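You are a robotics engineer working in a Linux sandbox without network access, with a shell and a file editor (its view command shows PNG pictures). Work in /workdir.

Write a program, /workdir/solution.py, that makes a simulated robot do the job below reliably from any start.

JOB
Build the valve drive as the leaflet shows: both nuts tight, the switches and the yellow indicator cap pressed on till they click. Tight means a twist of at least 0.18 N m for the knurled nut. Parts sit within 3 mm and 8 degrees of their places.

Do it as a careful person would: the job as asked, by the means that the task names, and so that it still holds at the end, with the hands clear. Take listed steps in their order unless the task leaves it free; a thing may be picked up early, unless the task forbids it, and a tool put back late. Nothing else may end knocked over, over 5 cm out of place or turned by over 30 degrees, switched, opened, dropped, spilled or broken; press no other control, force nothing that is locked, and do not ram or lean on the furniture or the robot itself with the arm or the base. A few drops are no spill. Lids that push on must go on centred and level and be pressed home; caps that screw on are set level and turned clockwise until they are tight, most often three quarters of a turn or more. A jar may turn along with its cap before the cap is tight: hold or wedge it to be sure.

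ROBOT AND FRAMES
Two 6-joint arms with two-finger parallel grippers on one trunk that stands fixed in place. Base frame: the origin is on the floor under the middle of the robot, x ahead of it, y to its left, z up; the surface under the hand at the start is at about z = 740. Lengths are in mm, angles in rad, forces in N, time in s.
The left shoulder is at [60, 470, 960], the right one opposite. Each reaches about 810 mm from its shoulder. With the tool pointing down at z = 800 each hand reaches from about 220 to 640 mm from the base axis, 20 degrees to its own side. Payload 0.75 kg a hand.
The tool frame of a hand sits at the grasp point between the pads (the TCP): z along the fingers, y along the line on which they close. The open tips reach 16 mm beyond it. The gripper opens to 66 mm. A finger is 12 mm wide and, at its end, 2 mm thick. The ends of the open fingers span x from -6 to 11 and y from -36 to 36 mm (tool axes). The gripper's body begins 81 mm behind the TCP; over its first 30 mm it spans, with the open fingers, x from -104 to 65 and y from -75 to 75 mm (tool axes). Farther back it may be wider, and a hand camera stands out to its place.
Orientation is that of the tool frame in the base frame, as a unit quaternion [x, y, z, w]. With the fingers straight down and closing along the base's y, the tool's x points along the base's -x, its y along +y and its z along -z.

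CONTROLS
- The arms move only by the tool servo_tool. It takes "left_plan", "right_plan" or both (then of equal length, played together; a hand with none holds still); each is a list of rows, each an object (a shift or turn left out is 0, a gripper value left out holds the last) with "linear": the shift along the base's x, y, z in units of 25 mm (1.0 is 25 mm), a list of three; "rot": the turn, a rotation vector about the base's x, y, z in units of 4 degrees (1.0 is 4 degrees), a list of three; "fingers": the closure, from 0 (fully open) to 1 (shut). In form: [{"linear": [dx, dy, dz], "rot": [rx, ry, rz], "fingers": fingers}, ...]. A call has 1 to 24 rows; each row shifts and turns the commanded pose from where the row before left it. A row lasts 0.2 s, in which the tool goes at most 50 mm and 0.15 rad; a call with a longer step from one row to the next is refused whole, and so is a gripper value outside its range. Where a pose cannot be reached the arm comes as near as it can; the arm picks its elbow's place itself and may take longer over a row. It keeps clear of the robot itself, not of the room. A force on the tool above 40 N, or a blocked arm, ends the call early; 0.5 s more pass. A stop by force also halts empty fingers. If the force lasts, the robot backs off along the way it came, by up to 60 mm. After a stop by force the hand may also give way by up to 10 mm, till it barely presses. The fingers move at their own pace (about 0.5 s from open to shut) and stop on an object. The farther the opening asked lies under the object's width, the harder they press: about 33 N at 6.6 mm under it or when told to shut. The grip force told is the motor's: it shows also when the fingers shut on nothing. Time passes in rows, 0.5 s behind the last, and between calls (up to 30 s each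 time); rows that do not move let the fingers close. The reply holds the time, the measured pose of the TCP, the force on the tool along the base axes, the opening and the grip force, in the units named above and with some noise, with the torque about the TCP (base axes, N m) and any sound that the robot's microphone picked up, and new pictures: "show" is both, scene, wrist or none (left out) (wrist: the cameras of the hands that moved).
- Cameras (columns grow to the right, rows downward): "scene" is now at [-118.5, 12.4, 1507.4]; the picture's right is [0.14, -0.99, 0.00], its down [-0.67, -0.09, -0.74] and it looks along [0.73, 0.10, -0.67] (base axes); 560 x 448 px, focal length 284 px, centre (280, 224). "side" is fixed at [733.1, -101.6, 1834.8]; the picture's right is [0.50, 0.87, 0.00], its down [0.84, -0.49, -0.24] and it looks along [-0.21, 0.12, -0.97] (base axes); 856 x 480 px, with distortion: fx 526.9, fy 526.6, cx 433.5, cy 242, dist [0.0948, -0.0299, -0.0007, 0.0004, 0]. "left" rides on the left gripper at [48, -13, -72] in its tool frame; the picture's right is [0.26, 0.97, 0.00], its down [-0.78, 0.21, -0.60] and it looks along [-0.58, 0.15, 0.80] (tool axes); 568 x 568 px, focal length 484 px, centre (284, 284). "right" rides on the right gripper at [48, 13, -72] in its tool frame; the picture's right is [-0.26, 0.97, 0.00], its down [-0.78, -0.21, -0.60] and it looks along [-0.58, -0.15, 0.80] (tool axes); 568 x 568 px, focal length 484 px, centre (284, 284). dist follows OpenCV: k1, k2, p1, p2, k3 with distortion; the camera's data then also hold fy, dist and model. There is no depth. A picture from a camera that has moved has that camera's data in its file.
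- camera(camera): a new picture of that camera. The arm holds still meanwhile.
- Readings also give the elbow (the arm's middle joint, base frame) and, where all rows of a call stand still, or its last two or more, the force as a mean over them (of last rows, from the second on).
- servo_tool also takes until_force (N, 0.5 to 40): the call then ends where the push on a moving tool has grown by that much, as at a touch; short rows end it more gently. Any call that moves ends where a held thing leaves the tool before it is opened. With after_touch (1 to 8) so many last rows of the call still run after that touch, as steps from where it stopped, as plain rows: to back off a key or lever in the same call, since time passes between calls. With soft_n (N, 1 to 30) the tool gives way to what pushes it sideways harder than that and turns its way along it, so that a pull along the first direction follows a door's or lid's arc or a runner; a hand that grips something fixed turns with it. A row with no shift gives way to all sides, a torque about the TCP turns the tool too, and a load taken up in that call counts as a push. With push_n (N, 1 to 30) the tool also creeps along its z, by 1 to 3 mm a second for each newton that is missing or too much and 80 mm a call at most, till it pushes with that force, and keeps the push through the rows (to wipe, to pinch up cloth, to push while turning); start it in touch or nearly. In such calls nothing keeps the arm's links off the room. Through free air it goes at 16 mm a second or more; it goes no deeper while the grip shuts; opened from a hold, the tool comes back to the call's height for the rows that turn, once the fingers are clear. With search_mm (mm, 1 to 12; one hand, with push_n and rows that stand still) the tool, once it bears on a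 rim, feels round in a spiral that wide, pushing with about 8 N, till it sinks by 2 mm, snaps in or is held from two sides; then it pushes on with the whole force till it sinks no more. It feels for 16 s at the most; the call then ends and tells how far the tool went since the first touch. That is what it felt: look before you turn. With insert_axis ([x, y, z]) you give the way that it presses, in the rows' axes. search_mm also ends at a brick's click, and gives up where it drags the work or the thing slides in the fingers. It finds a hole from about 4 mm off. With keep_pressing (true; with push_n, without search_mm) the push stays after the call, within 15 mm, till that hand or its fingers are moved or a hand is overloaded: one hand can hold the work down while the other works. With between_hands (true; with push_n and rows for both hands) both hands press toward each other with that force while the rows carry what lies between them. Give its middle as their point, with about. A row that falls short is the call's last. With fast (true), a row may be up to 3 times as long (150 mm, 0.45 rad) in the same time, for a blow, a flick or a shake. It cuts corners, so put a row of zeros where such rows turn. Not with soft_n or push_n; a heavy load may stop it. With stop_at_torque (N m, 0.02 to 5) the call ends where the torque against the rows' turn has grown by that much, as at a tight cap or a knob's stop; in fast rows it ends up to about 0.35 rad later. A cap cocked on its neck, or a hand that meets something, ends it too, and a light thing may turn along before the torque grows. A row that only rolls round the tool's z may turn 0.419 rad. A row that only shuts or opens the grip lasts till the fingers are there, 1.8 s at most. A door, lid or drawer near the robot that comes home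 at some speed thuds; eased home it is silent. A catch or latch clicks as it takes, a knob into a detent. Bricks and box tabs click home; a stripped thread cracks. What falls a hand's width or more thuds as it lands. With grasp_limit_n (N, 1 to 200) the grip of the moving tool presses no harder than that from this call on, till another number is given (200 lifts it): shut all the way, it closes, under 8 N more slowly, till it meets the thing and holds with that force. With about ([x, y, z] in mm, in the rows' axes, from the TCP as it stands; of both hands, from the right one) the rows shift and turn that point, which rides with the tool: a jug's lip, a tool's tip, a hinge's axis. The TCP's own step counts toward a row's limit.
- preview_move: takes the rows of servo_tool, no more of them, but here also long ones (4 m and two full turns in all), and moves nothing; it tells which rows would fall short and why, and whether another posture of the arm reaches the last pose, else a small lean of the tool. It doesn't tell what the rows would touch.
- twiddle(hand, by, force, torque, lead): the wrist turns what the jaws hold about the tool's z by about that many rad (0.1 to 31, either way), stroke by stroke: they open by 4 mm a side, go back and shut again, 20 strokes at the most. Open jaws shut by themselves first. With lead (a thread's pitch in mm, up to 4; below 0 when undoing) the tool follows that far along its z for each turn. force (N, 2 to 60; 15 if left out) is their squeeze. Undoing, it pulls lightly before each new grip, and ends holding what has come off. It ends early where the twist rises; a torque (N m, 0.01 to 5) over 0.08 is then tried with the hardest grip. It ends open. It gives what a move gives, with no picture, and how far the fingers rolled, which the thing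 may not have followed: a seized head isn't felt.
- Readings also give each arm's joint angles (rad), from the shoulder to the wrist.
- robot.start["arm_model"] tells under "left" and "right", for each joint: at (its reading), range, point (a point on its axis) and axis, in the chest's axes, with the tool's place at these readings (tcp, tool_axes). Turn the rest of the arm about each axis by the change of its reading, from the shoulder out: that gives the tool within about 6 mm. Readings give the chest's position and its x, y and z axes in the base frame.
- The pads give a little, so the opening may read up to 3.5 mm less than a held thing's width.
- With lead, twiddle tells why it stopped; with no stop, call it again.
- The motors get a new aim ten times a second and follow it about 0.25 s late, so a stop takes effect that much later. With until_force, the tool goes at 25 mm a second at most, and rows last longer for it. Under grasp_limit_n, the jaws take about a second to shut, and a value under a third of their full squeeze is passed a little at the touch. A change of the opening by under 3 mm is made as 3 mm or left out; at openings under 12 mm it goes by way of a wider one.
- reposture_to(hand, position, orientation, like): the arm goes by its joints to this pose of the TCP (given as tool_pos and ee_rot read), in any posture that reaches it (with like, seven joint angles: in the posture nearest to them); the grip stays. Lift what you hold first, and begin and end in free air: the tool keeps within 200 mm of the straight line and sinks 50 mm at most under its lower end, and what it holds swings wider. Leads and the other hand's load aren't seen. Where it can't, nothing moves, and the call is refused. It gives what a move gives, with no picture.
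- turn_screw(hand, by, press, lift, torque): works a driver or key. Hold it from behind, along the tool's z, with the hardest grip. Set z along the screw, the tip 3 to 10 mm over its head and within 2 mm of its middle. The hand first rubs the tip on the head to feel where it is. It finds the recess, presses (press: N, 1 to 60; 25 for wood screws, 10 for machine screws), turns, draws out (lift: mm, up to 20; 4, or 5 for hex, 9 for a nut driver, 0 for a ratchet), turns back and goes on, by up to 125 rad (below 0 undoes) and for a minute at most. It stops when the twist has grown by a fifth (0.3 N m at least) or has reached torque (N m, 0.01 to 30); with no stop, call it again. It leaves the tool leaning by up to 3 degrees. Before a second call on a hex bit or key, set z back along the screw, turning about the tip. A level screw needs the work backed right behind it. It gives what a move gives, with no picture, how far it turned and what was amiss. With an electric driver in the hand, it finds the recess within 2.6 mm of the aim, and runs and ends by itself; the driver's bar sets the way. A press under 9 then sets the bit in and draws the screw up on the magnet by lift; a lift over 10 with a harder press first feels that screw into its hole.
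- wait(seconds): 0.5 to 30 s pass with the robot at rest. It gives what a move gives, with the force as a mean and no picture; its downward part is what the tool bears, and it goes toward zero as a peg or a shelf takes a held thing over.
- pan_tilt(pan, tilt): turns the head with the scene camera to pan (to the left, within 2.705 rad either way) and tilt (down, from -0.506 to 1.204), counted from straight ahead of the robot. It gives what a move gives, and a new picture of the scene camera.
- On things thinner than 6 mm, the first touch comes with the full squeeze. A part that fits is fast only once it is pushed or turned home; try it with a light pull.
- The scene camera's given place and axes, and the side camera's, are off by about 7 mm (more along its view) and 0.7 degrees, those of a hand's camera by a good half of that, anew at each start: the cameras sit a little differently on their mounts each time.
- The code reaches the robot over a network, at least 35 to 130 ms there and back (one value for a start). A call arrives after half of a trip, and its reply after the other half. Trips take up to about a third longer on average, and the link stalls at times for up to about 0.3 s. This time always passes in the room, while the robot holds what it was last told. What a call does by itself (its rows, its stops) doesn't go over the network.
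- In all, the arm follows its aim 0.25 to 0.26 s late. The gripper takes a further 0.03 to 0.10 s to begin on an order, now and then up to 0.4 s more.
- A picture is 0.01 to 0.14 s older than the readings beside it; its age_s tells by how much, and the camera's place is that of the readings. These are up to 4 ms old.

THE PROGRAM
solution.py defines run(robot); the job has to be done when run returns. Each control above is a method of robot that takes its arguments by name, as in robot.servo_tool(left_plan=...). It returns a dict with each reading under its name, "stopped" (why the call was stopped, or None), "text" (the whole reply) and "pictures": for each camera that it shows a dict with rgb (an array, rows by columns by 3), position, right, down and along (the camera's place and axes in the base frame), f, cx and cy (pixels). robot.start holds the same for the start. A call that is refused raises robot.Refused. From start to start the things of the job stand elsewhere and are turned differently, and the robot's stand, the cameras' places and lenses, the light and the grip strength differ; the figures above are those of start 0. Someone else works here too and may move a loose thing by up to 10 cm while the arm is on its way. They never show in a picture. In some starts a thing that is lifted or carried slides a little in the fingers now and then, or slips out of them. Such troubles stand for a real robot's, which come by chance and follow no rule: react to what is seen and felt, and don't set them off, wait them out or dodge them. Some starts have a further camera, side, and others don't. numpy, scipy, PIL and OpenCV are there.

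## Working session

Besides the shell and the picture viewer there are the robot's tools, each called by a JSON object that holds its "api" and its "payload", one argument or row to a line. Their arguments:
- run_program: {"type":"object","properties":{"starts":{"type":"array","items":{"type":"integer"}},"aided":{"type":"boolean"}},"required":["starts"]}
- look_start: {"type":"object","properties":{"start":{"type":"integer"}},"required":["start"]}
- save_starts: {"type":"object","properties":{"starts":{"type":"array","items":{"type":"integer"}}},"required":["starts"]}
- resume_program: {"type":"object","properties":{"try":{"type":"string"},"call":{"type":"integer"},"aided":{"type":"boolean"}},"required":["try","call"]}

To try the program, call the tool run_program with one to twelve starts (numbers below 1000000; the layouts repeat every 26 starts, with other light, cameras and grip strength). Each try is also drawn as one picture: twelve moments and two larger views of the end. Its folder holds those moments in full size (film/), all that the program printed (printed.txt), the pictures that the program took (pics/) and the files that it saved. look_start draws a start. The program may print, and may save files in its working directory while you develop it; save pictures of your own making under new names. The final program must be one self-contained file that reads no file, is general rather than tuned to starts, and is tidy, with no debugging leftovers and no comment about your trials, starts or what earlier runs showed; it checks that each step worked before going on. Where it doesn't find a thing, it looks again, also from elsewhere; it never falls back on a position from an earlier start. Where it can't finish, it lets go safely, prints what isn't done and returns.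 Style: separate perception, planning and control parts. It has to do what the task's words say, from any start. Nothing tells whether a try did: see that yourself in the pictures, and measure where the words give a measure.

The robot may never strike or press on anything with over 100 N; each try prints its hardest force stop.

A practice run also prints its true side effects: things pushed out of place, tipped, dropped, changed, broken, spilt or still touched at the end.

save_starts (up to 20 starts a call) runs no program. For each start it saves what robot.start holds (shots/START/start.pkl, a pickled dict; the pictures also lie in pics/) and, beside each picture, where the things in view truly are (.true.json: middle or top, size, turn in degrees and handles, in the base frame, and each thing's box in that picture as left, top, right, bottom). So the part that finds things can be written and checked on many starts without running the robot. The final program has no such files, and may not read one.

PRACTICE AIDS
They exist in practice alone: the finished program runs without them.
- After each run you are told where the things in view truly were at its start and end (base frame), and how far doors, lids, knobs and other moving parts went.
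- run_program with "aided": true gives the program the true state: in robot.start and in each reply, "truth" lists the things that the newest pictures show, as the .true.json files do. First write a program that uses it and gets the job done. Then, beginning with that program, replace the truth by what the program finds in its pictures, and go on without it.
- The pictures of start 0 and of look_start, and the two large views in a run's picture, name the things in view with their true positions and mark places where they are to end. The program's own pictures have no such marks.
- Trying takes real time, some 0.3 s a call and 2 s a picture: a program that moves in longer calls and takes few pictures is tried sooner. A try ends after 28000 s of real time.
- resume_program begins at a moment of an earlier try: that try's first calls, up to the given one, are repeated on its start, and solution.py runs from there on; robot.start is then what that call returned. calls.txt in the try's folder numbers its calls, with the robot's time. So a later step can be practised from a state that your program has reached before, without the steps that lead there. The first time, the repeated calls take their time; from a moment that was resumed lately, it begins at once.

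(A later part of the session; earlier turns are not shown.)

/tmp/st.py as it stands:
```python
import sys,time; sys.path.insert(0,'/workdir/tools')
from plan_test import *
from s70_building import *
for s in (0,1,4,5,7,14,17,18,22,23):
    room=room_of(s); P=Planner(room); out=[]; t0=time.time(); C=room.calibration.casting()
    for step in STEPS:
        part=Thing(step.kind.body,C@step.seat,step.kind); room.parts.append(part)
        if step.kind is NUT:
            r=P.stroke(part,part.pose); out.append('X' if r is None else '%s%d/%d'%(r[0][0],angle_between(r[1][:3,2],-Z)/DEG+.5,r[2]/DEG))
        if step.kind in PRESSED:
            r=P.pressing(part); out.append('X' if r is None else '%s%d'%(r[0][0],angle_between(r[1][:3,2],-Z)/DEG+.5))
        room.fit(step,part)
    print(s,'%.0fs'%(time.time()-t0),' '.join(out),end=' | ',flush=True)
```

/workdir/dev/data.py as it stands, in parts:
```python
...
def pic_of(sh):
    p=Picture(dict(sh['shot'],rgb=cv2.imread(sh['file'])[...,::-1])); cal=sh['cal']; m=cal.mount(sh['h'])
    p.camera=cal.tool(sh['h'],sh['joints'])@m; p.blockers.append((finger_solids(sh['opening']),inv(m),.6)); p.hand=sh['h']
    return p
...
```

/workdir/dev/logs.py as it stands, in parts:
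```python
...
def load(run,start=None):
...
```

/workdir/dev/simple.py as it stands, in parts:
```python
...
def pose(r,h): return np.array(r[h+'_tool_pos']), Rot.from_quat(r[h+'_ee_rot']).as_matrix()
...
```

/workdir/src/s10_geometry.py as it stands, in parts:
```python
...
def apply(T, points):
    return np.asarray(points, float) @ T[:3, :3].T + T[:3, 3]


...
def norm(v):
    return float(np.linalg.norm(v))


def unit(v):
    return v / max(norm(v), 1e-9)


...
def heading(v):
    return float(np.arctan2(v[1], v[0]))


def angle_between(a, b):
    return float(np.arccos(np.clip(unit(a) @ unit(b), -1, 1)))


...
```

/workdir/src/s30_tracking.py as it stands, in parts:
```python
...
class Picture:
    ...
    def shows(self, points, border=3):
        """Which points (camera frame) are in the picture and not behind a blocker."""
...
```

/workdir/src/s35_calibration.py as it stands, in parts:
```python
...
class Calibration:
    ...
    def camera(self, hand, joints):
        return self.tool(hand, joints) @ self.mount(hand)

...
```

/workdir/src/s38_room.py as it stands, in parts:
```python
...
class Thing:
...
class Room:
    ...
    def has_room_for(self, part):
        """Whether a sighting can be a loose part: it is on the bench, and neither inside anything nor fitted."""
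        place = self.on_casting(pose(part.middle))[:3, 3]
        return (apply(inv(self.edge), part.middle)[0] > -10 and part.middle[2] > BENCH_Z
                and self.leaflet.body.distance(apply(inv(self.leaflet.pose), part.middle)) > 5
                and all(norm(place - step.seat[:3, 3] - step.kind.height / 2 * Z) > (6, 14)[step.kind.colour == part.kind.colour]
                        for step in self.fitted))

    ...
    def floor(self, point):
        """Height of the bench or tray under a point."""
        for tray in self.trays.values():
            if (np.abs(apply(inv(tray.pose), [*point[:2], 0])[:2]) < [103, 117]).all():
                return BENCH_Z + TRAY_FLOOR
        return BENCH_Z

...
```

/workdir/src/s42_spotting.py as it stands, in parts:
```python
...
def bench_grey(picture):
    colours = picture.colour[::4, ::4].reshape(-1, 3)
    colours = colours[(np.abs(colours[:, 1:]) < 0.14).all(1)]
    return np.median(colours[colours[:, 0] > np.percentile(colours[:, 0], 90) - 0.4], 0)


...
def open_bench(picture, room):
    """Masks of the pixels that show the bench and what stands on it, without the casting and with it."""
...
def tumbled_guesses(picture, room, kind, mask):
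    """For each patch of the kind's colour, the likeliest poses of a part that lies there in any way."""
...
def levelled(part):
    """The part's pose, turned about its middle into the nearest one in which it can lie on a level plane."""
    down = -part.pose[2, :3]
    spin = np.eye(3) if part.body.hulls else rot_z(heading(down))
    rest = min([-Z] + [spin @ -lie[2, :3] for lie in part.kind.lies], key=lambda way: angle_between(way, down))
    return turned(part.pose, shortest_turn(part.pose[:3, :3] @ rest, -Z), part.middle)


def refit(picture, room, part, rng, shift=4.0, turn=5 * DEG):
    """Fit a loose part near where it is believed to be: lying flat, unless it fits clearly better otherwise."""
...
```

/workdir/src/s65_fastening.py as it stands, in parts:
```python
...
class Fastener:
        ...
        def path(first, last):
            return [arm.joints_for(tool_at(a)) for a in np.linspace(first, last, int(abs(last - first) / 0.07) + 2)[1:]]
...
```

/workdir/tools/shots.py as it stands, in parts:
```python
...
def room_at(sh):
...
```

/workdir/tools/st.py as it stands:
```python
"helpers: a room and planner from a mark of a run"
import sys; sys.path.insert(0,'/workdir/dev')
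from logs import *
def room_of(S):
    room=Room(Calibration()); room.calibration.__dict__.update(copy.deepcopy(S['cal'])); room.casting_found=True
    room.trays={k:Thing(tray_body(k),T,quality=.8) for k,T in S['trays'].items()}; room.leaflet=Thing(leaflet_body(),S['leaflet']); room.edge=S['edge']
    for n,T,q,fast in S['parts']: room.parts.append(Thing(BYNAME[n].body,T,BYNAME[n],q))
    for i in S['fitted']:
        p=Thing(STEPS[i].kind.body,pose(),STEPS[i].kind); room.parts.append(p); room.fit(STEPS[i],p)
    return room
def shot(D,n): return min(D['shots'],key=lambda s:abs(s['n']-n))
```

View /tmp/m.png

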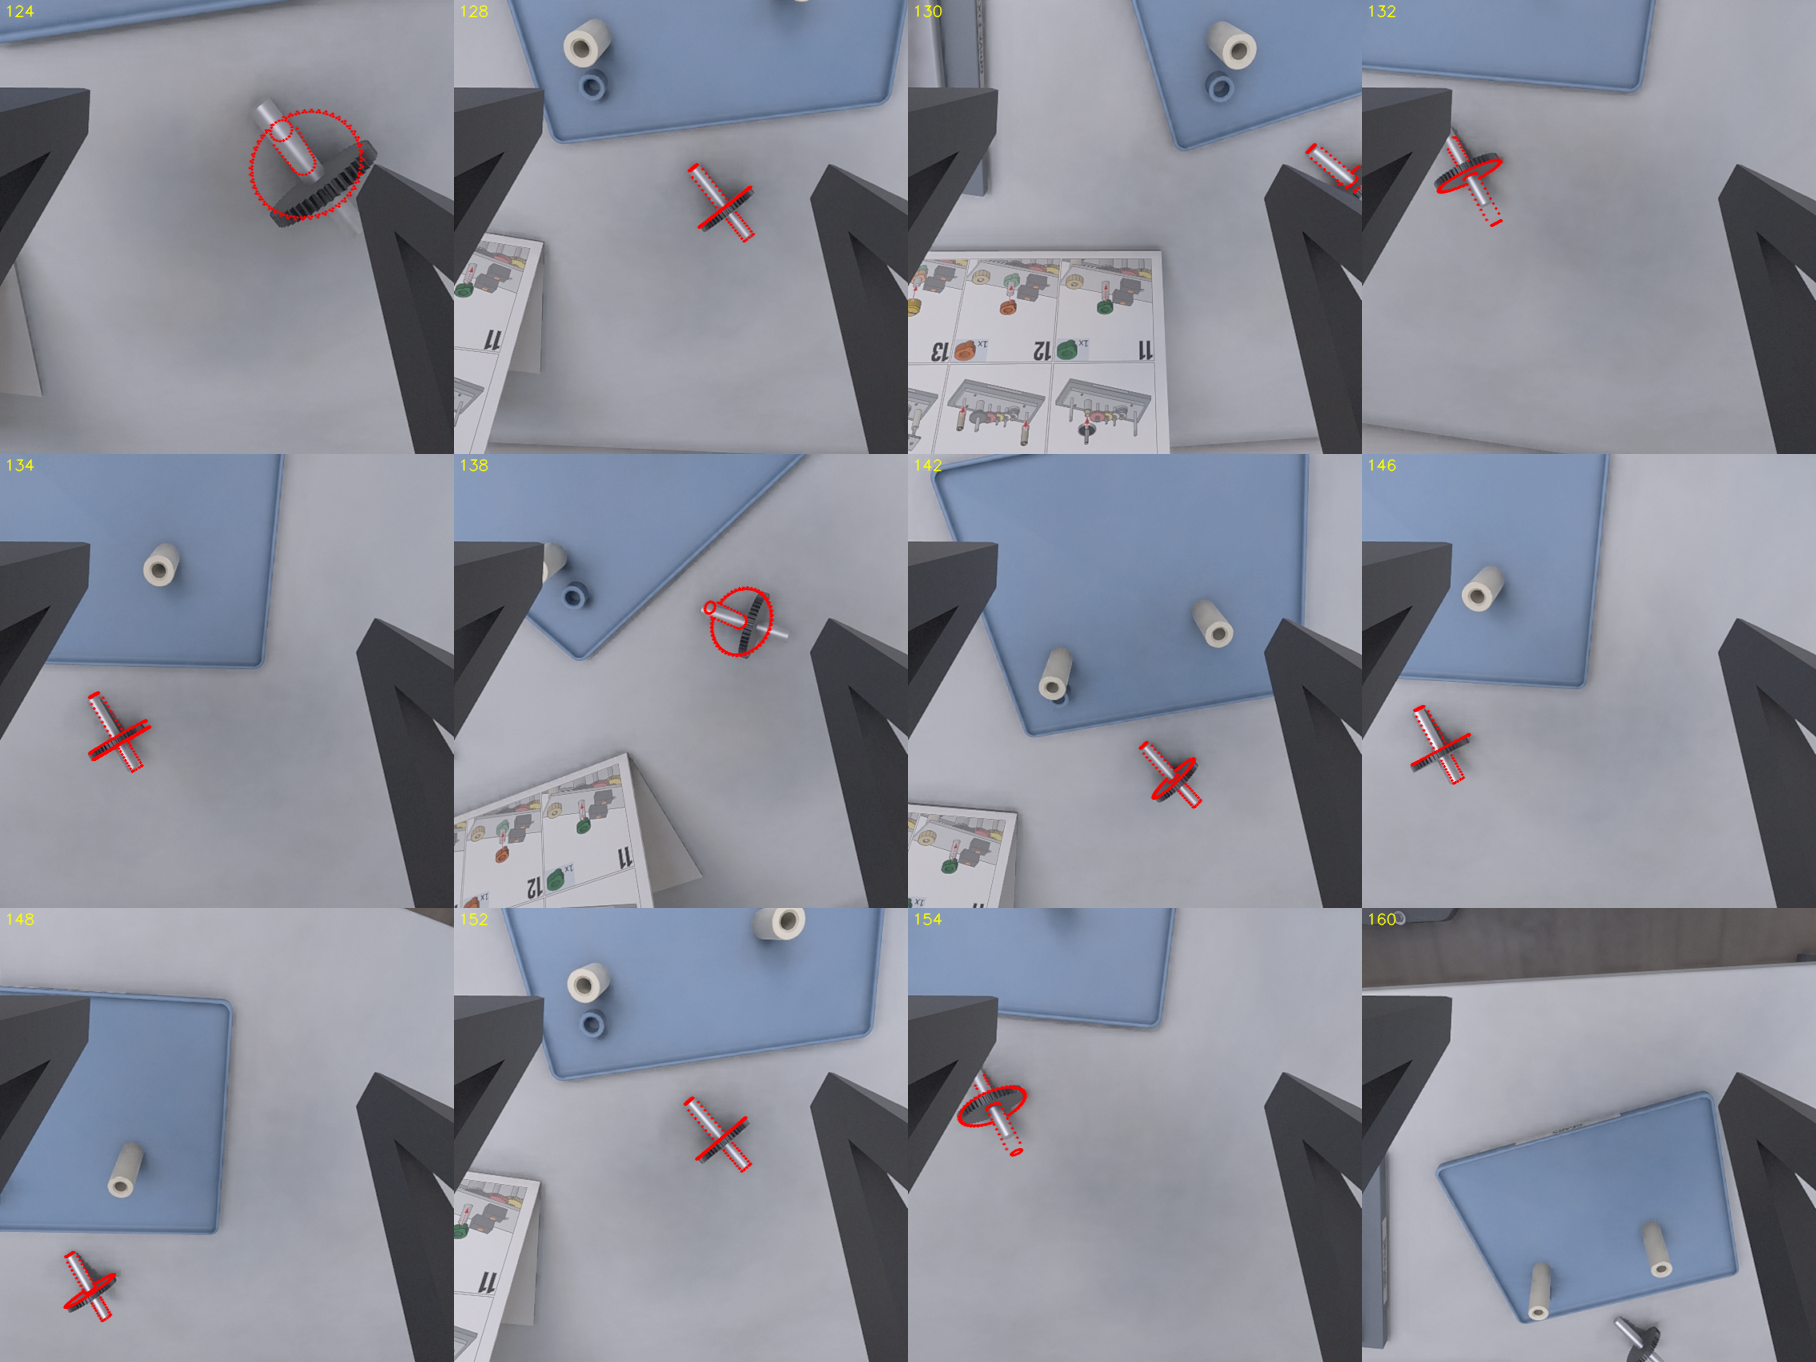

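```bash
cd /workdir; cat > /tmp/w2.py <<'E'
import sys; sys.path.insert(0,'/workdir/tools')
from st import *
from shots import room_at
import s42_spotting as S
S.edge_on=lambda kind,T: False
rng=np.random.default_rng(0); out=[]
import time; t0=time.time()
for start in map(int,sys.argv[1].split(',')):
    D=load(31,start)
    greys={h:np.median([bench_grey(pic_of(s)) for s in [s for s in D['shots'] if s['h']==h][1:6]],0) for h in HANDS}
    truth={}
    w=None
    for c in D['calls']:
        for t in c['r'].get('truth') or []:
            if 'wheel' in t['name']: w=np.array(t['centre'])
        truth[c['n']]=w
    for sh in D['shots']:
        if not any(x in sh['stack'] for x in('scan','relocate_casting','take_hold','examine')) or sh['leaflet'] is None: continue
        p=pic_of(sh); p.grey=greys[sh['h']]; room=room_at(sh); room.parts=[q for q in room.parts if q.kind is not WHEEL]
        bench,anywhere=open_bench(p,room)
        for poses in tumbled_guesses(p,room,WHEEL,anywhere):
            for T in poses:
                fit=refit(p,room,Thing(WHEEL.body,T,WHEEL),rng,2.5,12*DEG); part=Thing(WHEEL.body,p.camera@fit.pose,WHEEL)
                whole=p.shows(apply(fit.pose,part.corners)).mean()
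                if fit.agreement>0.55 and whole>0.6 and room.has_room_for(part):
                    askew=norm(gap(levelled(part),part.pose)[3:])/DEG; e=abs(fit.pose[:3,2]@unit(apply(fit.pose,WHEEL.centre)))
                    d=norm(part.middle-truth[min(truth,key=lambda n:abs(n-sh['n']))])
                    hover=apply(part.pose,part.corners)[:,2].min()-room.floor(part.middle)
                    print(start,sh['n'],'d %3.0f tilt %3.0f head %4.0f askew %2.0f hover %3.0f edge %.2f agr %.2f whole %.2f sup %.0f'%(d,angle_between(part.pose[:3,2],Z)/DEG,heading(part.pose[:3,2])/DEG,askew,hover,e,fit.agreement,whole,fit.support),part.middle,flush=True)
E
export OMP_NUM_THREADS=1 OPENBLAS_NUM_THREADS=1; (timeout 550 python3 /tmp/w2.py 146,131,133,135,139 > /tmp/w2a.txt 2>&1 &  timeout 550 python3 /tmp/w2.py 140,142,145,147,150,153 > /tmp/w2b.txt 2>&1; wait); cat /tmp/w2a.txt /tmp/w2b.txt | awk '$4>25' | head -80; echo; grep ^146 /tmp/w2a.txt | awk '$4<=25 && $2>123'; cut -d' ' -f1 /tmp/w2a.txt /tmp/w2b.txt | uniq -c
```

```text
146 20 d 228 tilt 105 head   74 askew 11 hover   1 edge 0.00 agr 0.75 whole 0.92 sup 138 [541.3 159.6 764.1]
146 20 d 239 tilt  75 head -105 askew 23 hover   1 edge 0.00 agr 0.88 whole 0.83 sup 147 [539.  148.7 768.5]
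146 20 d 220 tilt  79 head -105 askew 27 hover  -3 edge 0.00 agr 0.85 whole 1.00 sup 148 [534.3 171.6 763.4]
146 34 d 308 tilt  49 head   74 askew  3 hover   0 edge 0.02 agr 0.82 whole 1.00 sup 223 [553.6  70.9 766.1]
146 34 d 335 tilt 131 head -106 askew 16 hover  10 edge 0.00 agr 0.71 whole 1.00 sup 73 [547.1  44.5 776. ]
146 34 d 336 tilt  52 head   74 askew  0 hover   0 edge 0.00 agr 0.88 whole 1.00 sup 164 [556.1  40.8 766.1]
146 34 d 350 tilt 128 head -106 askew 12 hover  -4 edge 0.02 agr 0.83 whole 1.00 sup 198 [545.6  29.5 760.8]
146 40 d 510 tilt  79 head  180 askew 27 hover  -2 edge 0.02 agr 0.85 whole 0.77 sup 150 [288.4  -7.6 765.1]
146 40 d 506 tilt  78 head  180 askew 27 hover  -3 edge 0.00 agr 0.94 whole 0.81 sup 150 [293.9  -7.1 763.3]
146 40 d 319 tilt  53 head   74 askew  1 hover  13 edge 0.00 agr 0.80 whole 1.00 sup 161 [512.7  72.2 778.9]
146 40 d 345 tilt 122 head -106 askew  6 hover -10 edge 0.00 agr 0.85 whole 1.00 sup 154 [514.5  45.  752.8]
146 126 d 310 tilt  95 head -106 askew 21 hover  -2 edge 0.00 agr 0.86 whole 1.00 sup 158 [513.6 145.  763.4]
146 126 d 364 tilt 102 head   74 askew 14 hover  -6 edge 0.00 agr 0.75 whole 1.00 sup 165 [521.7  80.2 758.5]
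146 130 d 294 tilt 114 head   75 askew  2 hover  -1 edge 0.04 agr 0.65 whole 0.71 sup 102 [540.9 148.6 760.9]
146 130 d 305 tilt  67 head -106 askew 15 hover   0 edge 0.00 agr 0.86 whole 0.75 sup 113 [542.5 135.8 767.4]
146 136 d 286 tilt 110 head   74 askew  6 hover  -1 edge 0.02 agr 0.65 whole 0.83 sup 174 [586.9 138.2 761.5]
146 136 d 297 tilt  70 head -106 askew 18 hover   6 edge 0.00 agr 0.93 whole 0.83 sup 152 [583.2 128.2 772.8]
146 136 d 323 tilt 111 head   74 askew  5 hover  -1 edge 0.02 agr 0.79 whole 0.79 sup 157 [452.5 174.7 761. ]
146 136 d 333 tilt  69 head -106 askew 18 hover   2 edge 0.00 agr 0.87 whole 0.79 sup 121 [448.9 163.5 769.6]
146 140 d 295 tilt  55 head -105 askew  3 hover   9 edge 0.00 agr 0.85 whole 1.00 sup 154 [597.5 126.8 775.1]
146 140 d 287 tilt 116 head   71 askew  0 hover   5 edge 0.10 agr 0.55 whole 1.00 sup 69 [600.3 134.1 765.8]
146 140 d 259 tilt 119 head   74 askew  3 hover  -1 edge 0.00 agr 0.81 whole 1.00 sup 141 [612.4 159.5 759.7]
146 140 d 275 tilt  57 head -106 askew  5 hover -16 edge 0.07 agr 0.71 whole 1.00 sup 98 [596.1 147.5 750.5]
146 144 d 326 tilt  69 head -107 askew 17 hover   9 edge 0.00 agr 0.76 whole 0.79 sup 92 [545.8 111.6 776.1]
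146 144 d 309 tilt 114 head   73 askew  2 hover  20 edge 0.07 agr 0.62 whole 0.83 sup 100 [548.8 129.6 781.9]
146 144 d 327 tilt  63 head  -94 askew 12 hover   8 edge 0.01 agr 0.69 whole 0.79 sup 53 [553.1 107.7 775. ]
146 150 d 338 tilt  54 head  -94 askew  3 hover   8 edge 0.09 agr 0.59 whole 1.00 sup 69 [508.6 115.8 773.9]
146 150 d 315 tilt 112 head   77 askew  4 hover  24 edge 0.00 agr 0.58 whole 1.00 sup 69 [511.  141.6 786.5]
146 150 d 305 tilt 105 head   74 askew 11 hover   1 edge 0.00 agr 0.72 whole 1.00 sup 133 [492.2 165.  764.5]
146 150 d 314 tilt  74 head -106 askew 22 hover  -5 edge 0.00 agr 0.85 whole 1.00 sup 153 [499.7 149.2 762.4]
146 150 d 306 tilt 106 head   74 askew 10 hover   7 edge 0.00 agr 0.83 whole 1.00 sup 148 [495.8 161.5 770.5]
146 156 d 280 tilt  74 head -106 askew 23 hover  -1 edge 0.00 agr 0.87 whole 0.65 sup 101 [557.3 156.7 766. ]
146 156 d 266 tilt 105 head   76 askew 11 hover  -2 edge 0.00 agr 0.81 whole 0.71 sup 134 [566.9 167.6 761.2]
146 156 d 314 tilt 114 head   73 askew  2 hover  13 edge 0.00 agr 0.72 whole 0.71 sup 82 [520.8 136.8 774.1]
146 156 d 300 tilt 110 head   74 askew  6 hover  -4 edge 0.00 agr 0.75 whole 0.71 sup 105 [515.  155.4 758.5]
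146 156 d 312 tilt  69 head -106 askew 18 hover  -2 edge 0.00 agr 0.87 whole 0.71 sup 115 [512.7 143.5 765.3]
146 156 d 298 tilt  70 head -112 askew 18 hover   0 edge 0.05 agr 0.63 whole 0.73 sup 37 [612.6 119.9 767.5]
146 160 d 278 tilt 114 head   73 askew  2 hover  -0 edge 0.03 agr 0.76 whole 0.83 sup 181 [507.5 187.6 761.1]
146 160 d 283 tilt  68 head -106 askew 16 hover  -4 edge 0.00 agr 0.64 whole 0.83 sup 149 [509.1 179.6 763.5]
146 160 d 390 tilt  95 head  180 askew 21 hover   0 edge 0.00 agr 0.88 whole 0.83 sup 151 [283.6 363.9 765.2]
146 162 d 317 tilt  96 head -106 askew 20 hover  11 edge 0.00 agr 0.87 whole 1.00 sup 160 [496.2 148.6 776.3]
146 162 d 302 tilt  83 head   73 askew 32 hover  -0 edge 0.00 agr 0.63 whole 1.00 sup 114 [509.2 157.4 766. ]
146 162 d 364 tilt  99 head   74 askew 17 hover  -2 edge 0.00 agr 0.70 whole 1.00 sup 169 [516.7  82.5 762.4]
146 162 d 371 tilt  81 head -106 askew 29 hover  -3 edge 0.00 agr 0.66 whole 1.00 sup 150 [517.8  73.8 763.9]
146 162 d 358 tilt  99 head   74 askew 17 hover  -5 edge 0.02 agr 0.60 whole 1.00 sup 170 [519.5  87.3 759.3]
146 164 d 396 tilt  95 head -106 askew 21 hover   5 edge 0.00 agr 0.84 whole 1.00 sup 150 [504.4  53.5 770.3]
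146 164 d 390 tilt  83 head   74 askew 32 hover  19 edge 0.03 agr 0.70 whole 1.00 sup 110 [498.8  63.1 785.5]
146 166 d 310 tilt 106 head   73 askew 10 hover  20 edge 0.00 agr 0.71 whole 1.00 sup 109 [543.9 129.9 783.3]
146 166 d 327 tilt  69 head -107 askew 17 hover   4 edge 0.05 agr 0.56 whole 0.83 sup 70 [545.3 110.  771.5]
146 166 d 324 tilt  73 head -108 askew 22 hover  14 edge 0.00 agr 0.77 whole 0.83 sup 111 [539.  117.3 781.6]
146 166 d 306 tilt  77 head -106 askew 26 hover   1 edge 0.00 agr 0.85 whole 0.90 sup 139 [524.2 143.4 768.3]
146 166 d 285 tilt  82 head -106 askew 30 hover   5 edge 0.00 agr 0.85 whole 1.00 sup 155 [530.6 164.  771.4]
146 166 d 297 tilt 102 head   74 askew 14 hover   0 edge 0.00 agr 0.82 whole 1.00 sup 143 [523.5 154.6 764. ]
146 168 d 333 tilt  69 head  -89 askew 17 hover  15 edge 0.00 agr 0.64 whole 1.00 sup 84 [506.6 123.  781.9]
146 170 d 578 tilt  98 head   -0 askew 18 hover  -1 edge 0.00 agr 0.66 whole 0.75 sup 147 [297.3 -29.3 763.1]
146 170 d 397 tilt 103 head -106 askew 13 hover   8 edge 0.00 agr 0.84 whole 1.00 sup 151 [428.2  97.5 772. ]
146 170 d 399 tilt 102 head -106 askew 14 hover   4 edge 0.00 agr 0.59 whole 1.00 sup 121 [430.3  93.9 768.2]
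146 174 d 393 tilt  50 head   74 askew  2 hover   2 edge 0.00 agr 0.87 whole 1.00 sup 161 [591.   27.4 767.8]
146 174 d 413 tilt 131 head -106 askew 15 hover   4 edge 0.02 agr 0.81 whole 1.00 sup 189 [577.8   9.7 770.2]
146 174 d 363 tilt  48 head   75 askew  4 hover  -0 edge 0.02 agr 0.80 whole 0.81 sup 148 [592.7  58.1 766.1]
146 174 d 367 tilt  47 head   74 askew  4 hover   5 edge 0.02 agr 0.81 whole 0.79 sup 154 [590.7  53.8 771.2]
146 176 d 334 tilt  49 head   48 askew  2 hover  16 edge 0.18 agr 0.65 whole 1.00 sup 112 [555.4  99.7 781.8]
146 176 d 336 tilt  40 head   59 askew 12 hover  13 edge 0.00 agr 0.76 whole 1.00 sup 125 [552.1  98.8 782.4]
146 176 d 333 tilt  53 head  106 askew  2 hover  12 edge 0.01 agr 0.63 whole 1.00 sup 83 [535.1 108.8 778.3]
146 176 d 362 tilt  49 head   74 askew  3 hover   0 edge 0.02 agr 0.79 whole 1.00 sup 219 [542.7  73.8 766.2]
146 176 d 367 tilt  48 head   74 askew  3 hover   6 edge 0.02 agr 0.79 whole 1.00 sup 224 [540.9  69.2 771.7]
146 176 d 390 tilt  51 head   74 askew  0 hover   0 edge 0.00 agr 0.86 whole 1.00 sup 159 [536.9  46.  766.1]
146 176 d 402 tilt 127 head -106 askew 11 hover  -7 edge 0.00 agr 0.80 whole 1.00 sup 137 [540.3  32.3 758. ]
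146 178 d 724 tilt  69 head   -7 askew 17 hover  -2 edge 0.12 agr 0.57 whole 1.00 sup 116 [ 568.  -304.4  765.6]
146 178 d 720 tilt  62 head   -5 askew 10 hover  -3 edge 0.00 agr 0.89 whole 1.00 sup 170 [ 569.7 -300.7  763.8]
146 178 d 722 tilt 117 head  179 askew  1 hover   1 edge 0.01 agr 0.73 whole 1.00 sup 107 [ 557.8 -300.9  761.3]
146 180 d 691 tilt  98 head   -0 askew 18 hover   3 edge 0.00 agr 0.87 whole 0.73 sup 152 [ 301.6 -171.5  767.6]
146 180 d 637 tilt  67 head   43 askew 15 hover  -6 edge 0.06 agr 0.61 whole 0.71 sup 34 [ 359.3 -143.7  761.3]
146 180 d 723 tilt  50 head   -5 askew  2 hover  -0 edge 0.01 agr 0.80 whole 1.00 sup 186 [ 568.6 -303.8  765.4]
146 180 d 722 tilt 131 head  173 askew 15 hover  -2 edge 0.00 agr 0.85 whole 1.00 sup 155 [ 555.  -300.9  764.2]
146 180 d 724 tilt  49 head   -4 askew  2 hover   5 edge 0.00 agr 0.81 whole 1.00 sup 132 [ 556.9 -302.5  770.5]
146 182 d 558 tilt  99 head   -0 askew 17 hover  -1 edge 0.00 agr 0.85 whole 1.00 sup 152 [300.4  -5.4 763.9]
146 182 d 571 tilt  81 head  180 askew 30 hover  -1 edge 0.02 agr 0.77 whole 0.83 sup 150 [286.4 -10.5 765.5]
146 182 d 346 tilt  51 head   71 askew  1 hover  11 edge 0.05 agr 0.64 whole 1.00 sup 113 [522.8 100.1 777.1]
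146 182 d 345 tilt  53 head   90 askew  1 hover  18 edge 0.01 agr 0.66 whole 1.00 sup 88 [519.4 102.7 784.1]

146 124 d   2 tilt 113 head -130 askew  3 hover  -1 edge 0.16 agr 0.74 whole 0.92 sup 106 [670.7 412.5 760.7]
146 124 d  10 tilt  49 head   55 askew  2 hover   0 edge 0.16 agr 0.70 whole 0.88 sup 80 [675.  418.8 765.9]
146 128 d   4 tilt 118 head -130 askew  2 hover   0 edge 0.00 agr 0.83 whole 1.00 sup 148 [668.4 409.7 761. ]
146 128 d  12 tilt 104 head  133 askew 12 hover   2 edge 0.00 agr 0.63 whole 1.00 sup 149 [660.8 411.8 765.7]
146 132 d  20 tilt  66 head  -54 askew 15 hover  11 edge 0.03 agr 0.68 whole 0.88 sup 135 [668.5 413.1 778.6]
146 132 d   5 tilt 115 head -131 askew  1 hover  -0 edge 0.19 agr 0.68 whole 0.83 sup 110 [666.  411.8 760.9]
146 134 d   8 tilt 115 head  119 askew  0 hover  -0 edge 0.03 agr 0.56 whole 1.00 sup 146 [664.8 417.3 761. ]
146 134 d   6 tilt 115 head -131 askew  1 hover  -0 edge 0.04 agr 0.79 whole 1.00 sup 86 [665.5 411.8 761. ]
146 134 d   8 tilt  63 head  -55 askew 11 hover  -3 edge 0.00 agr 0.84 whole 1.00 sup 149 [667.  406.4 764. ]
146 138 d   4 tilt 115 head -131 askew  0 hover  -0 edge 0.15 agr 0.80 whole 1.00 sup 171 [668.5 409.7 760.9]
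146 138 d  10 tilt 104 head  133 askew 12 hover   3 edge 0.00 agr 0.66 whole 1.00 sup 145 [667.  417.5 766.6]
146 138 d  10 tilt  75 head  -48 askew 24 hover  -3 edge 0.00 agr 0.61 whole 1.00 sup 111 [679.1 407.8 764.1]
146 142 d   7 tilt 116 head -131 askew  0 hover  -0 edge 0.17 agr 0.67 whole 1.00 sup 88 [664.3 411.5 761. ]
146 142 d  21 tilt  70 head  -50 askew 19 hover  11 edge 0.02 agr 0.59 whole 1.00 sup 160 [664.  408.3 778.2]
146 146 d   5 tilt 115 head -131 askew  1 hover  -0 edge 0.03 agr 0.88 whole 1.00 sup 108 [667.4 410.2 761.2]
146 146 d  10 tilt 116 head  114 askew  0 hover   0 edge 0.01 agr 0.60 whole 1.00 sup 95 [663.3 418.6 761.1]
146 146 d  10 tilt  64 head  -65 askew 12 hover   1 edge 0.02 agr 0.56 whole 1.00 sup 125 [668.2 406.7 767. ]
146 148 d   5 tilt 116 head -130 askew  0 hover   0 edge 0.12 agr 0.81 whole 1.00 sup 128 [666.5 410.3 761.2]
146 152 d   4 tilt 116 head -130 askew  0 hover   0 edge 0.00 agr 0.91 whole 1.00 sup 175 [668.2 409.7 761. ]
146 154 d   6 tilt  68 head  -64 askew 17 hover  -3 edge 0.00 agr 0.61 whole 0.81 sup 70 [671.2 411.2 764.7]
146 206 d  16 tilt  59 head   49 askew  7 hover   4 edge 0.00 agr 0.95 whole 0.60 sup 77 [672.9 422.3 770.9]
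146 206 d   5 tilt 119 head -129 askew  3 hover  -0 edge 0.01 agr 0.86 whole 0.60 sup 109 [666.2 413.3 760.9]
146 210 d   4 tilt 115 head -131 askew  1 hover   0 edge 0.11 agr 0.83 whole 1.00 sup 186 [667.5 410.7 761.3]
146 210 d  13 tilt  56 head  -61 askew  4 hover   5 edge 0.02 agr 0.59 whole 1.00 sup 163 [669.4 413.2 771.5]
146 212 d   4 tilt 118 head -128 askew  2 hover   1 edge 0.01 agr 0.86 whole 1.00 sup 151 [667.5 411.4 761.3]
146 212 d   9 tilt  53 head  -68 askew  1 hover  -0 edge 0.02 agr 0.67 whole 1.00 sup 102 [667.1 408.  766.1]
146 216 d   4 tilt 116 head -131 askew  0 hover  -0 edge 0.09 agr 0.84 whole 0.96 sup 188 [668.2 410.  760.9]
146 216 d  17 tilt  74 head  -48 askew 23 hover   6 edge 0.02 agr 0.84 whole 1.00 sup 200 [664.2 404.  772.8]
146 218 d   7 tilt  58 head  -62 askew  7 hover  -2 edge 0.01 agr 0.63 whole 1.00 sup 92 [671.8 407.8 764.5]
146 222 d  11 tilt 116 head -132 askew  0 hover   6 edge 0.25 agr 0.74 whole 0.65 sup 75 [663.  414.5 766.9]
146 222 d  19 tilt 114 head -152 askew  2 hover   9 edge 0.01 agr 0.77 whole 0.62 sup 57 [657.1 417.8 770.6]
146 222 d  12 tilt  51 head  -77 askew  0 hover   5 edge 0.05 agr 0.59 whole 0.71 sup 37 [670.7 413.5 770.8]
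    197 146
    133 131
     60 133
     29 135
     67 139
     46 140
     93 142
     47 145
     58 147
     47 150
     70 153
```

```bash
cd /workdir; cat src/s30_tracking.py; grep -n "def wheel_body" -A10 src/s20_models.py; grep -n "^class Body" -A115 src/s10_geometry.py
```

```text
from s20_models import *  # LINK

# =====================================================================================
# Perception: fitting a known shape to the edges of a picture
# =====================================================================================

OPPONENT = np.array([[0.33, 0.34, 0.33], [0.8, -0.8, 0.0], [0.4, 0.4, -0.8]], np.float32)
EDGE_CONTRAST = 0.02     # slope of log brightness per pixel that counts as half an edge
GRAIN = 1.8              # slopes up to this many times the usual one in the dark are noise
DIRECTIONS = 8


class Picture:
    """One camera picture with its lens, its colour slopes and what is known to be in front."""

    def __init__(self, shot):
        self.rgb = np.asarray(shot["rgb"])
        self.height, self.width = self.rgb.shape[:2]
        self.focal = float(shot["f"])
        self.centre = np.array([shot["cx"], shot["cy"]], float) - 0.5
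        axes = np.array([shot["right"], shot["down"], shot["along"]], float).T
        self.reading = pose(shot["position"], Rotation.from_matrix(axes).as_matrix())
        self.camera = self.reading       # best belief of the camera's pose in the room
        self.hand = self.joints = self.grey = None      # of a hand's camera
        self.blockers = []               # (body, pose in the camera's frame, margin)
        smooth = cv2.GaussianBlur(self.rgb.astype(np.float32), (0, 0), 0.7)
        self.colour = np.log(smooth + 16) @ OPPONENT.T
        self.slope_u = cv2.Scharr(self.colour, cv2.CV_32F, 1, 0, scale=1 / 32)
        self.slope_v = cv2.Scharr(self.colour, cv2.CV_32F, 0, 1, scale=1 / 32)
        steep = np.sqrt((self.slope_u ** 2 + self.slope_v ** 2).sum(-1)) + 1e-6
        light = np.exp(cv2.blur(self.colour[..., 0], (3, 3)))
        dark = light < 70
        if dark.mean() > 0.01:           # the logarithm makes the grain of dark areas look like edges
            grain = np.maximum(GRAIN * np.median((steep * light)[dark]) * (1 / light - 1 / 110), 0)
            kept = np.maximum(1 - grain / steep, 0)[..., None]
            self.slope_u, self.slope_v = self.slope_u * kept, self.slope_v * kept
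        self._ridges = {}

    def screened(self, blockers):
        """The same picture with other things known to be in front."""
        other = copy.copy(self)
        other.blockers = blockers
        return other

    def project(self, points):
        return points[..., :2] / np.maximum(points[..., 2:], 1.0) * self.focal + self.centre

    def rays(self, pixels):
        flat = (np.asarray(pixels, float) - self.centre) / self.focal
        return np.concatenate([flat, np.ones(flat.shape[:-1] + (1,))], -1)

    def on_level(self, pixels, z):
        """Where the rays through these pixels meet a level plane of the room."""
        rays = self.rays(pixels) @ self.camera[:3, :3].T
        return self.camera[:3, 3] + rays * (z - self.camera[2, 3]) / np.minimum(rays[..., 2:], -0.05)

    def spread(self, shift, turn):
        """Covariance in the camera's axes from standard deviations in the room's."""
        return spread_of(shift, turn, self.camera[:3, :3].T)

    def shows(self, points, border=3):
        """Which points (camera frame) are in the picture and not behind a blocker."""
        pixels = self.project(points)
        seen = (points[:, 2] > 20) & (pixels > border).all(1)
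        seen &= (pixels < [self.width - 1 - border, self.height - 1 - border]).all(1)
        for body, T, margin in self.blockers:
            back = inv(T)
            seen[seen] = ~body.hides(apply(back, points[seen]), back[:3, 3], margin)
        return seen

    def sample(self, image, pixels):
        pixels = pixels.astype(np.float32)
        return cv2.remap(image, pixels[..., 0], pixels[..., 1], cv2.INTER_LINEAR,
                         borderMode=cv2.BORDER_REPLICATE)

    def profiles(self, pixels, normals, offsets):
        """Edge strength across each sample, for edges that run the expected way."""
        tangents = normals[:, ::-1] * [-1, 1]
        line = pixels[:, None] + offsets[None, :, None] * normals[:, None]
        du = sum(self.sample(self.slope_u, line + s * tangents[:, None]) for s in (-1, 0, 1)) / 3
        dv = sum(self.sample(self.slope_v, line + s * tangents[:, None]) for s in (-1, 0, 1)) / 3
        nu, nv = normals[:, 0, None, None], normals[:, 1, None, None]
        across = np.linalg.norm(du * nu + dv * nv, axis=-1)
        along = np.linalg.norm(dv * nu - du * nv, axis=-1)
        return across, np.maximum(across - 1.2 * along, 0)

    def ridges(self, spread):
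        """Per direction, how near each pixel is to an edge across that direction."""
        if not self._ridges:
            uu, vv = (self.slope_u ** 2).sum(-1), (self.slope_v ** 2).sum(-1)
            uv = (self.slope_u * self.slope_v).sum(-1)
            layers = []
            for a in np.arange(DIRECTIONS) * np.pi / DIRECTIONS:
                c, s = np.float32(np.cos(a)), np.float32(np.sin(a))
                across = np.maximum(c * c * uu + 2 * c * s * uv + s * s * vv, 0)
                along = np.maximum(uu + vv - across, 0)
                strength = np.maximum(np.sqrt(across) - 1.5 * np.sqrt(along) - 0.003, 0)
                layers.append(strength / (strength + EDGE_CONTRAST))
            self._ridges[0] = layers
        if spread not in self._ridges:
            disc = cv2.getStructuringElement(cv2.MORPH_ELLIPSE, (2 * spread - 1,) * 2)
            layers = [cv2.GaussianBlur(cv2.dilate(layer, disc), (0, 0), 0.7 * spread)
                      for layer in self._ridges[0]]
            layers = np.array(layers)
            self._ridges[spread] = layers - 0.5 * layers.mean(0)
        return self._ridges[spread]


class Fit:
    """A body's pose in the camera's frame, what the edges tell of it, and how well they agree."""

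    def __init__(self, T, information=None, agreement=0.0, support=0.0):
        self.pose = T
        self.information = np.zeros((6, 6)) if information is None else information
        self.agreement = agreement       # share of the expected edges that were found
        self.support = support           # their summed weight


def visible_edges(picture, body, T):
    """Index, camera-frame point, pixel, pixel normal and weight of each edge sample in view."""
    eye = inv(T)[:3, 3]
    points, tangents, weights = body.edges(eye)
    index = np.flatnonzero(weights > 0)
    index = index[picture.shows(apply(T, points[index]))]
    index = index[~body.hides(points[index], eye)]
    seen = apply(T, points[index])
    pixels = picture.project(seen)
    run = picture.project(seen + 0.01 * tangents[index] @ T[:3, :3].T) - pixels
    normals = run[:, ::-1] * [1, -1] / np.maximum(np.linalg.norm(run, axis=1), 1e-9)[:, None]
    return index, seen, pixels, normals, weights[index]


def edge_candidates(picture, pixels, normals, reach, keep=4):
    """Offsets and strengths (0 to 1) of the clearest edges across each sample."""
    step = 0.5 if reach <= 5 else 1.0
    offsets = np.arange(-reach, reach + step / 2, step)
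    across, clear = picture.profiles(pixels, normals, offsets)
    before, here, after = across[:, :-2], across[:, 1:-1], across[:, 2:]
    strength = np.maximum(clear[:, 1:-1] - 0.003, 0) * ((here >= before) & (here > after))
    place = offsets[1:-1] + 0.5 * step * (before - after) / np.minimum(before - 2 * here + after, -1e-9)
    best = np.argsort(-strength, axis=1)[:, :keep]
    strength = np.take_along_axis(strength, best, 1)
    place = np.where(strength > 0, np.take_along_axis(place, best, 1), 0)
    return place, strength / (strength + EDGE_CONTRAST)


def edge_jacobian(picture, seen, normals, origin):
    """Pixels that each sample moves along its normal per unit of a nudge."""
    scale = picture.focal / seen[:, 2]
    shift = np.c_[normals, -(normals * seen[:, :2]).sum(1) / seen[:, 2]] * scale[:, None]
    return np.c_[shift, np.cross(seen - origin, shift)]


def refine(picture, body, T, expected, covariance, reaches=(8, 4, 3)):
    """Pull the pose T onto the picture's edges, held by a prior (expected, covariance)."""
    prior = np.linalg.inv(covariance)
    for reach in reaches:
        _, seen, pixels, normals, weights = visible_edges(picture, body, T)
        if len(seen) < 8:
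            return Fit(expected)
        place, strength = edge_candidates(picture, pixels, normals, reach)
        J = edge_jacobian(picture, seen, normals, T[:3, 3])
        pull = prior @ gap(expected, T)
        step = np.zeros(6)
        for spread in np.geomspace(reach / 2, max(reach / 5, 0.7), 5):
            miss = place - (J @ step)[:, None]
            share = strength * np.exp(-0.5 * (miss / spread) ** 2)
            share /= share.sum(1, keepdims=True) + 0.15
            trust = weights / (2.0 * max(spread, 1.0) ** 2)
            information = (J.T * (trust * share.sum(1))) @ J
            step = np.linalg.solve(information + prior, J.T @ (trust * (share * place).sum(1)) + pull)
        T = nudged(T, step)
    near = np.exp(-0.5 * (place - (J @ step)[:, None]) ** 2)
    support = float(weights @ (np.minimum(2 * strength, 1) * near).max(1))
    return Fit(T, information, support / weights.sum(), support)


def direction_layers(normals):
    return np.round(np.arctan2(normals[:, 1], normals[:, 0]) / np.pi * DIRECTIONS).astype(int) % DIRECTIONS


def search(picture, body, expected, covariance, rng, keep=3, count=1500):
    """Likely poses within the prior, found by drawing many and narrowing down on the best."""
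    _, seen, _, normals, weights = visible_edges(picture, body, expected)
    if len(seen) < 8:
        return []
    some = rng.permutation(len(seen))[:250]
    arms, normals, weights = seen[some] - expected[:3, 3], normals[some], weights[some]
    layer = direction_layers(normals)
    root = np.linalg.cholesky(covariance)
    J = edge_jacobian(picture, seen[some], normals, expected[:3, 3])
    wander = np.sqrt(((J @ root) ** 2).sum(1).mean())
    arms = arms.astype(np.float32)

    def merit(draws, spread):
        steps = draws @ root.T
        turns = Rotation.from_rotvec(steps[:, 3:]).as_matrix().astype(np.float32)
        origins = (expected[:3, 3] + steps[:, None, :3]).astype(np.float32)
        pixels = picture.project(arms @ turns.transpose(0, 2, 1) + origins) + 0.5
        u = np.clip(pixels[..., 0], 0, picture.width - 1).astype(int)
        v = np.clip(pixels[..., 1], 0, picture.height - 1).astype(int)
        return picture.ridges(spread)[layer, v, u] @ weights / weights.sum() - 0.002 * (draws ** 2).sum(1)

    # Draws are scattered most in the directions that move the edges least.
    moves, axes = np.linalg.eigh((J @ root).T @ (J @ root) / len(J))
    draws = np.vstack([np.zeros(6), rng.normal(size=(count, 6))])
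    for spread in [s for s in (6, 6, 3, 3, 2) if s <= max(wander, 3)]:
        best = draws[np.argsort(-merit(draws, spread))[:40]]
        scatter = np.minimum(0.6 * spread / np.sqrt(np.maximum(moves, 1e-9)), 0.5)
        draws = np.vstack([best, np.repeat(best, 20, 0) + (rng.normal(size=(800, 6)) * scatter) @ axes.T])
    found = []
    for draw in draws[np.argsort(-merit(draws, 2))[:200]]:
        if all(np.sqrt(np.mean((J @ root @ (draw - other)) ** 2)) > 3 for other in found):
            found.append(draw)
            if len(found) == keep:
                break
    return [nudged(expected, root @ draw) for draw in found]


def locate(picture, body, expected, covariance, rng, keep=3, judge=None):
    """The best fit of a body near its expected pose in the camera's frame; a judge may rate each fit anew."""
    prior = np.linalg.inv(covariance)

    def merit(fit):
        off = gap(fit.pose, expected)
        return fit.agreement - 0.003 * off @ prior @ off
    starts = search(picture, body, expected, covariance, rng, keep)
    fits = [refine(picture, body, T, expected, covariance, (6, 3, 3)) for T in starts]
    for fit in fits if judge else ():
        off = gap(fit.pose, expected)
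        fit.agreement = judge(fit) * min(1.0, 30 / (off @ prior @ off + 1e-9))
    return max(fits, key=merit, default=Fit(expected))


def spread_of(shift, turn, axes=np.eye(3)):
    """Covariance of a pose from its standard deviations along and about the given axes."""
    covariance = np.zeros((6, 6))
    covariance[:3, :3] = axes * (np.ones(3) * shift) ** 2 @ axes.T
    covariance[3:, 3:] = axes * (np.ones(3) * turn) ** 2 @ axes.T
    return covariance


def carried(covariance, lever):
    """Covariance of a point that lies at lever from the origin of an uncertain pose."""
    A = np.eye(6)
    A[:3, 3:] = -skew(lever)
    return A @ covariance @ A.T


def rotated(matrix, R):
    """A covariance or information matrix in other axes."""
    A = np.kron(np.eye(2), R)
    return A @ matrix @ A.T


def edge_merits(picture, body, T, shifts, spread):
    """How well the body's edges match at pose T under each of these shifts (camera frame)."""
    _, seen, _, normals, weights = (a[::max(1, len(a) // 120)] for a in visible_edges(picture, body, T))
    if len(seen) < 20:
        return np.full(len(shifts), -np.inf)
    pixels = picture.project(seen.astype(np.float32) + shifts[:, None].astype(np.float32)) + 0.5
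    u = np.clip(pixels[..., 0], 0, picture.width - 1).astype(int)
    v = np.clip(pixels[..., 1], 0, picture.height - 1).astype(int)
    return picture.ridges(spread)[direction_layers(normals), v, u] @ weights / weights.sum()


def sweep(picture, body, centre, ranges, pitch, yaws, spread, keep=3):
    """The poses on a grid on the bench (room frame) at which the body's edges match best."""
    steps = np.array(list(itertools.product(*(np.arange(-r, r + 1, pitch) for r in ranges), [0])), np.float32)
    to_camera, found = inv(picture.camera), []
    for yaw in yaws:
        T = pose([centre[0], centre[1], BENCH_Z], rot_z(yaw))
        merits = edge_merits(picture, body, to_camera @ T, steps @ to_camera[:3, :3].T, spread)
        found += [(merits[i], shifted(T, steps[i])) for i in np.argsort(-merits)[:3] if np.isfinite(merits[i])]
    poses = []
    for _, T in sorted(found, key=lambda item: -item[0]):
        if len(poses) < keep and all(norm(gap(T, other) * [1, 1, 1, 0, 0, 100]) > 20 for other in poses):
            poses.append(T)
    return poses
165:def wheel_body():
166-    body = Body().cylinder(0, 0, 4.5, 0, 24, 0.5).cylinder(0, 0, 23.5, 24, 29.8, 0)
167-    body.cylinder(0, 0, 5.05, 29.8, 67.8, 2).circle(0, 0, 69, 3.85, 20).circle(0, 0, 29.8, 5.05, 20)
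168-    body.underside = toothed(Body().circle(0, 0, 24, 4.5, 20), 48, 24)
169-    return toothed(body.circle(0, 0, 0, 4.5, 12, 0.5), 48, 29.8)
170-
171-
172-def sleeve_body():
173-    body = Body().cylinder(0, 0, 9.1, 0, 52, 2).circle(0, 0, 0, 9.1).circle(0, 0, 52, 9.1)
174-    return body.circle(0, 0, 52, 5.5, 20, 0.5).circle(0, 0, 51.9, 4.1, 20, 0.7).circle(0, 0, 0, 4.5, 20, 0.7)
175-
118:class Body:
119-    """A rigid shape: convex solids that hide and collide, and edges that show in pictures."""
120-
121-    def __init__(self):
122-        self.cylinders = np.zeros((0, 5))    # x, y, radius, bottom, top
123-        self.hulls = []                      # (corners, planes)
124-        self.outlines = np.zeros((0, 6))     # cylinders whose sides show, and their weight
125-        self.points = np.zeros((0, 3))
126-        self.tangents = np.zeros((0, 3))
127-        self.weights = np.zeros(0)
128-        self.underside = None            # a body whose edges count only when seen from below
129-
130-    def edge(self, points, tangents, weight):
131-        if weight:
132-            self.points = np.vstack([self.points, points])
133-            self.tangents = np.vstack([self.tangents, np.broadcast_to(tangents, points.shape)])
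134-            self.weights = np.r_[self.weights, np.full(len(points), float(weight))]
135-        return self
136-
137-    def line(self, a, b, count, weight=1.0):
138-        a, b = np.array(a, float), np.array(b, float)
139-        along = (np.arange(count)[:, None] + 0.5) / count
140-        return self.edge(a + along * (b - a), unit(b - a), weight)
141-
142-    def circle(self, x, y, z, radius, count=32, weight=1.0, arc=(0, 2 * np.pi)):
143-        a = arc[0] + (arc[1] - arc[0]) * (np.arange(count) + 0.5) / count
144-        c, s, o = np.cos(a), np.sin(a), np.zeros(count)
145-        return self.edge(np.c_[x + radius * c, y + radius * s, z + o], np.c_[-s, c, o], weight)
146-
147-    def cylinder(self, x, y, radius, bottom, top, sides=1.0):
148-        self.cylinders = np.vstack([self.cylinders, [x, y, radius, bottom, top]])
149-        if sides:
150-            self.outlines = np.vstack([self.outlines, [x, y, radius, bottom, top, sides]])
151-        return self
152-
153-    def hull(self, corners):
154-        corners = np.array(corners, float)
155-        planes = np.unique(ConvexHull(corners).equations.round(5), axis=0)
156-        self.hulls.append((corners, planes))
157-        return self
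158-
159-    def box(self, xs, ys, zs):
160-        return self.hull(list(itertools.product(xs, ys, zs)))
161-
162-    def rectangle(self, xs, ys, z, counts, weight=1.0):
163-        for y in ys:
164-            self.line((xs[0], y, z), (xs[1], y, z), counts[0], weight)
165-        for x in xs:
166-            self.line((x, ys[0], z), (x, ys[1], z), counts[1], weight)
167-        return self
168-
169-    def add(self, other, T, weight=1.0):
170-        """Join another body at pose T, which has to keep its cylinders upright."""
171-        def moved(rows):
172-            rows = rows.copy()
173-            rows[:, :2] = rows[:, :2] @ T[:2, :2].T + T[:2, 3]
174-            rows[:, 3:5] += T[2, 3]
175-            return rows
176-        self.cylinders = np.vstack([self.cylinders, moved(other.cylinders)])
177-        for corners, planes in other.hulls:
178-            self.hulls.append((apply(T, corners), planes @ inv(T)))
179-        if weight:
180-            self.outlines = np.vstack([self.outlines, moved(other.outlines) * [1, 1, 1, 1, 1, weight]])
181-            self.points = np.vstack([self.points, apply(T, other.points)])
182-            self.tangents = np.vstack([self.tangents, other.tangents @ T[:3, :3].T])
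183-            self.weights = np.r_[self.weights, other.weights * weight]
184-        return self
185-
186-    def corners(self):
187-        """Points whose convex hull holds all solids."""
188-        a = np.arange(8) * np.pi / 4
189-        rings = [np.c_[x + 1.08 * radius * np.cos(a), y + 1.08 * radius * np.sin(a), np.full(8, z)]
190-                 for x, y, radius, bottom, top in self.cylinders for z in (bottom, top)]
191-        return np.vstack(rings + [corners for corners, _ in self.hulls])
192-
193-    def edges(self, eye, per_side=8):
194-        """All edge samples as seen from eye, with the sides of the cylinders."""
195-        if self.underside and eye[2] < self.underside.points[:, 2].min():
196-            return Body().add(self, np.eye(4)).add(self.underside, np.eye(4)).edges(eye, per_side)
197-        x, y, radius, bottom, top, weight = self.outlines.T
198-        away = np.hypot(eye[0] - x, eye[1] - y)
199-        half = np.arccos(np.clip(radius / np.maximum(away, 1e-6), 0, 1))
200-        angle = np.arctan2(eye[1] - y, eye[0] - x)[:, None] + half[:, None] * [-1, 1]
201-        sides = np.empty((len(x), 2, per_side, 3))
202-        sides[..., 0] = (x[:, None] + radius[:, None] * np.cos(angle))[..., None]
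203-        sides[..., 1] = (y[:, None] + radius[:, None] * np.sin(angle))[..., None]
204-        along = (np.arange(per_side) + 1) / (per_side + 1)
205-        sides[..., 2] = (bottom[:, None] + (top - bottom)[:, None] * along)[:, None]
206-        weight = np.repeat(weight * (away > 1.5 * radius), 2 * per_side)
207-        sides = sides.reshape(-1, 3)
208-        return (np.vstack([self.points, sides]),
209-                np.vstack([self.tangents, np.tile(Z, (len(sides), 1))]),
210-                np.r_[self.weights, weight])
211-
212-    def hides(self, points, eye, margin=-0.15):
213-        """Which of the points lie behind the solids, grown by margin, as seen from eye."""
214-        ray = eye - points
215-        ray[np.abs(ray) < 1e-9] = 1e-9
216-        hidden = np.zeros(len(points), bool)
217-        if len(self.cylinders):
218-            x, y, radius, bottom, top = self.cylinders.T
219-            ox, oy = points[:, :1] - x, points[:, 1:2] - y
220-            a = ray[:, :1] ** 2 + ray[:, 1:2] ** 2
221-            b = (ox * ray[:, :1] + oy * ray[:, 1:2]) / a
222-            root = np.sqrt(np.maximum(b * b - (ox * ox + oy * oy - (radius + margin) ** 2) / a, 0))
223-            low = (bottom - margin - points[:, 2:]) / ray[:, 2:]
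224-            high = (top + margin - points[:, 2:]) / ray[:, 2:]
225-            enter = np.maximum(np.maximum(-b - root, np.minimum(low, high)), 0)
226-            leave = np.minimum(np.minimum(-b + root, np.maximum(low, high)), 1)
227-            hidden |= (leave > enter).any(1)
228-        for _, planes in self.hulls:
229-            height = points @ planes[:, :3].T + planes[:, 3] - margin
230-            rate = ray @ planes[:, :3].T
231-            cross = -height / np.where(np.abs(rate) < 1e-9, 1e-9, rate)
232-            enter = np.where(rate <= -1e-9, cross, 0).max(1)
233-            leave = np.where(rate > -1e-9, cross, 1).min(1)
```

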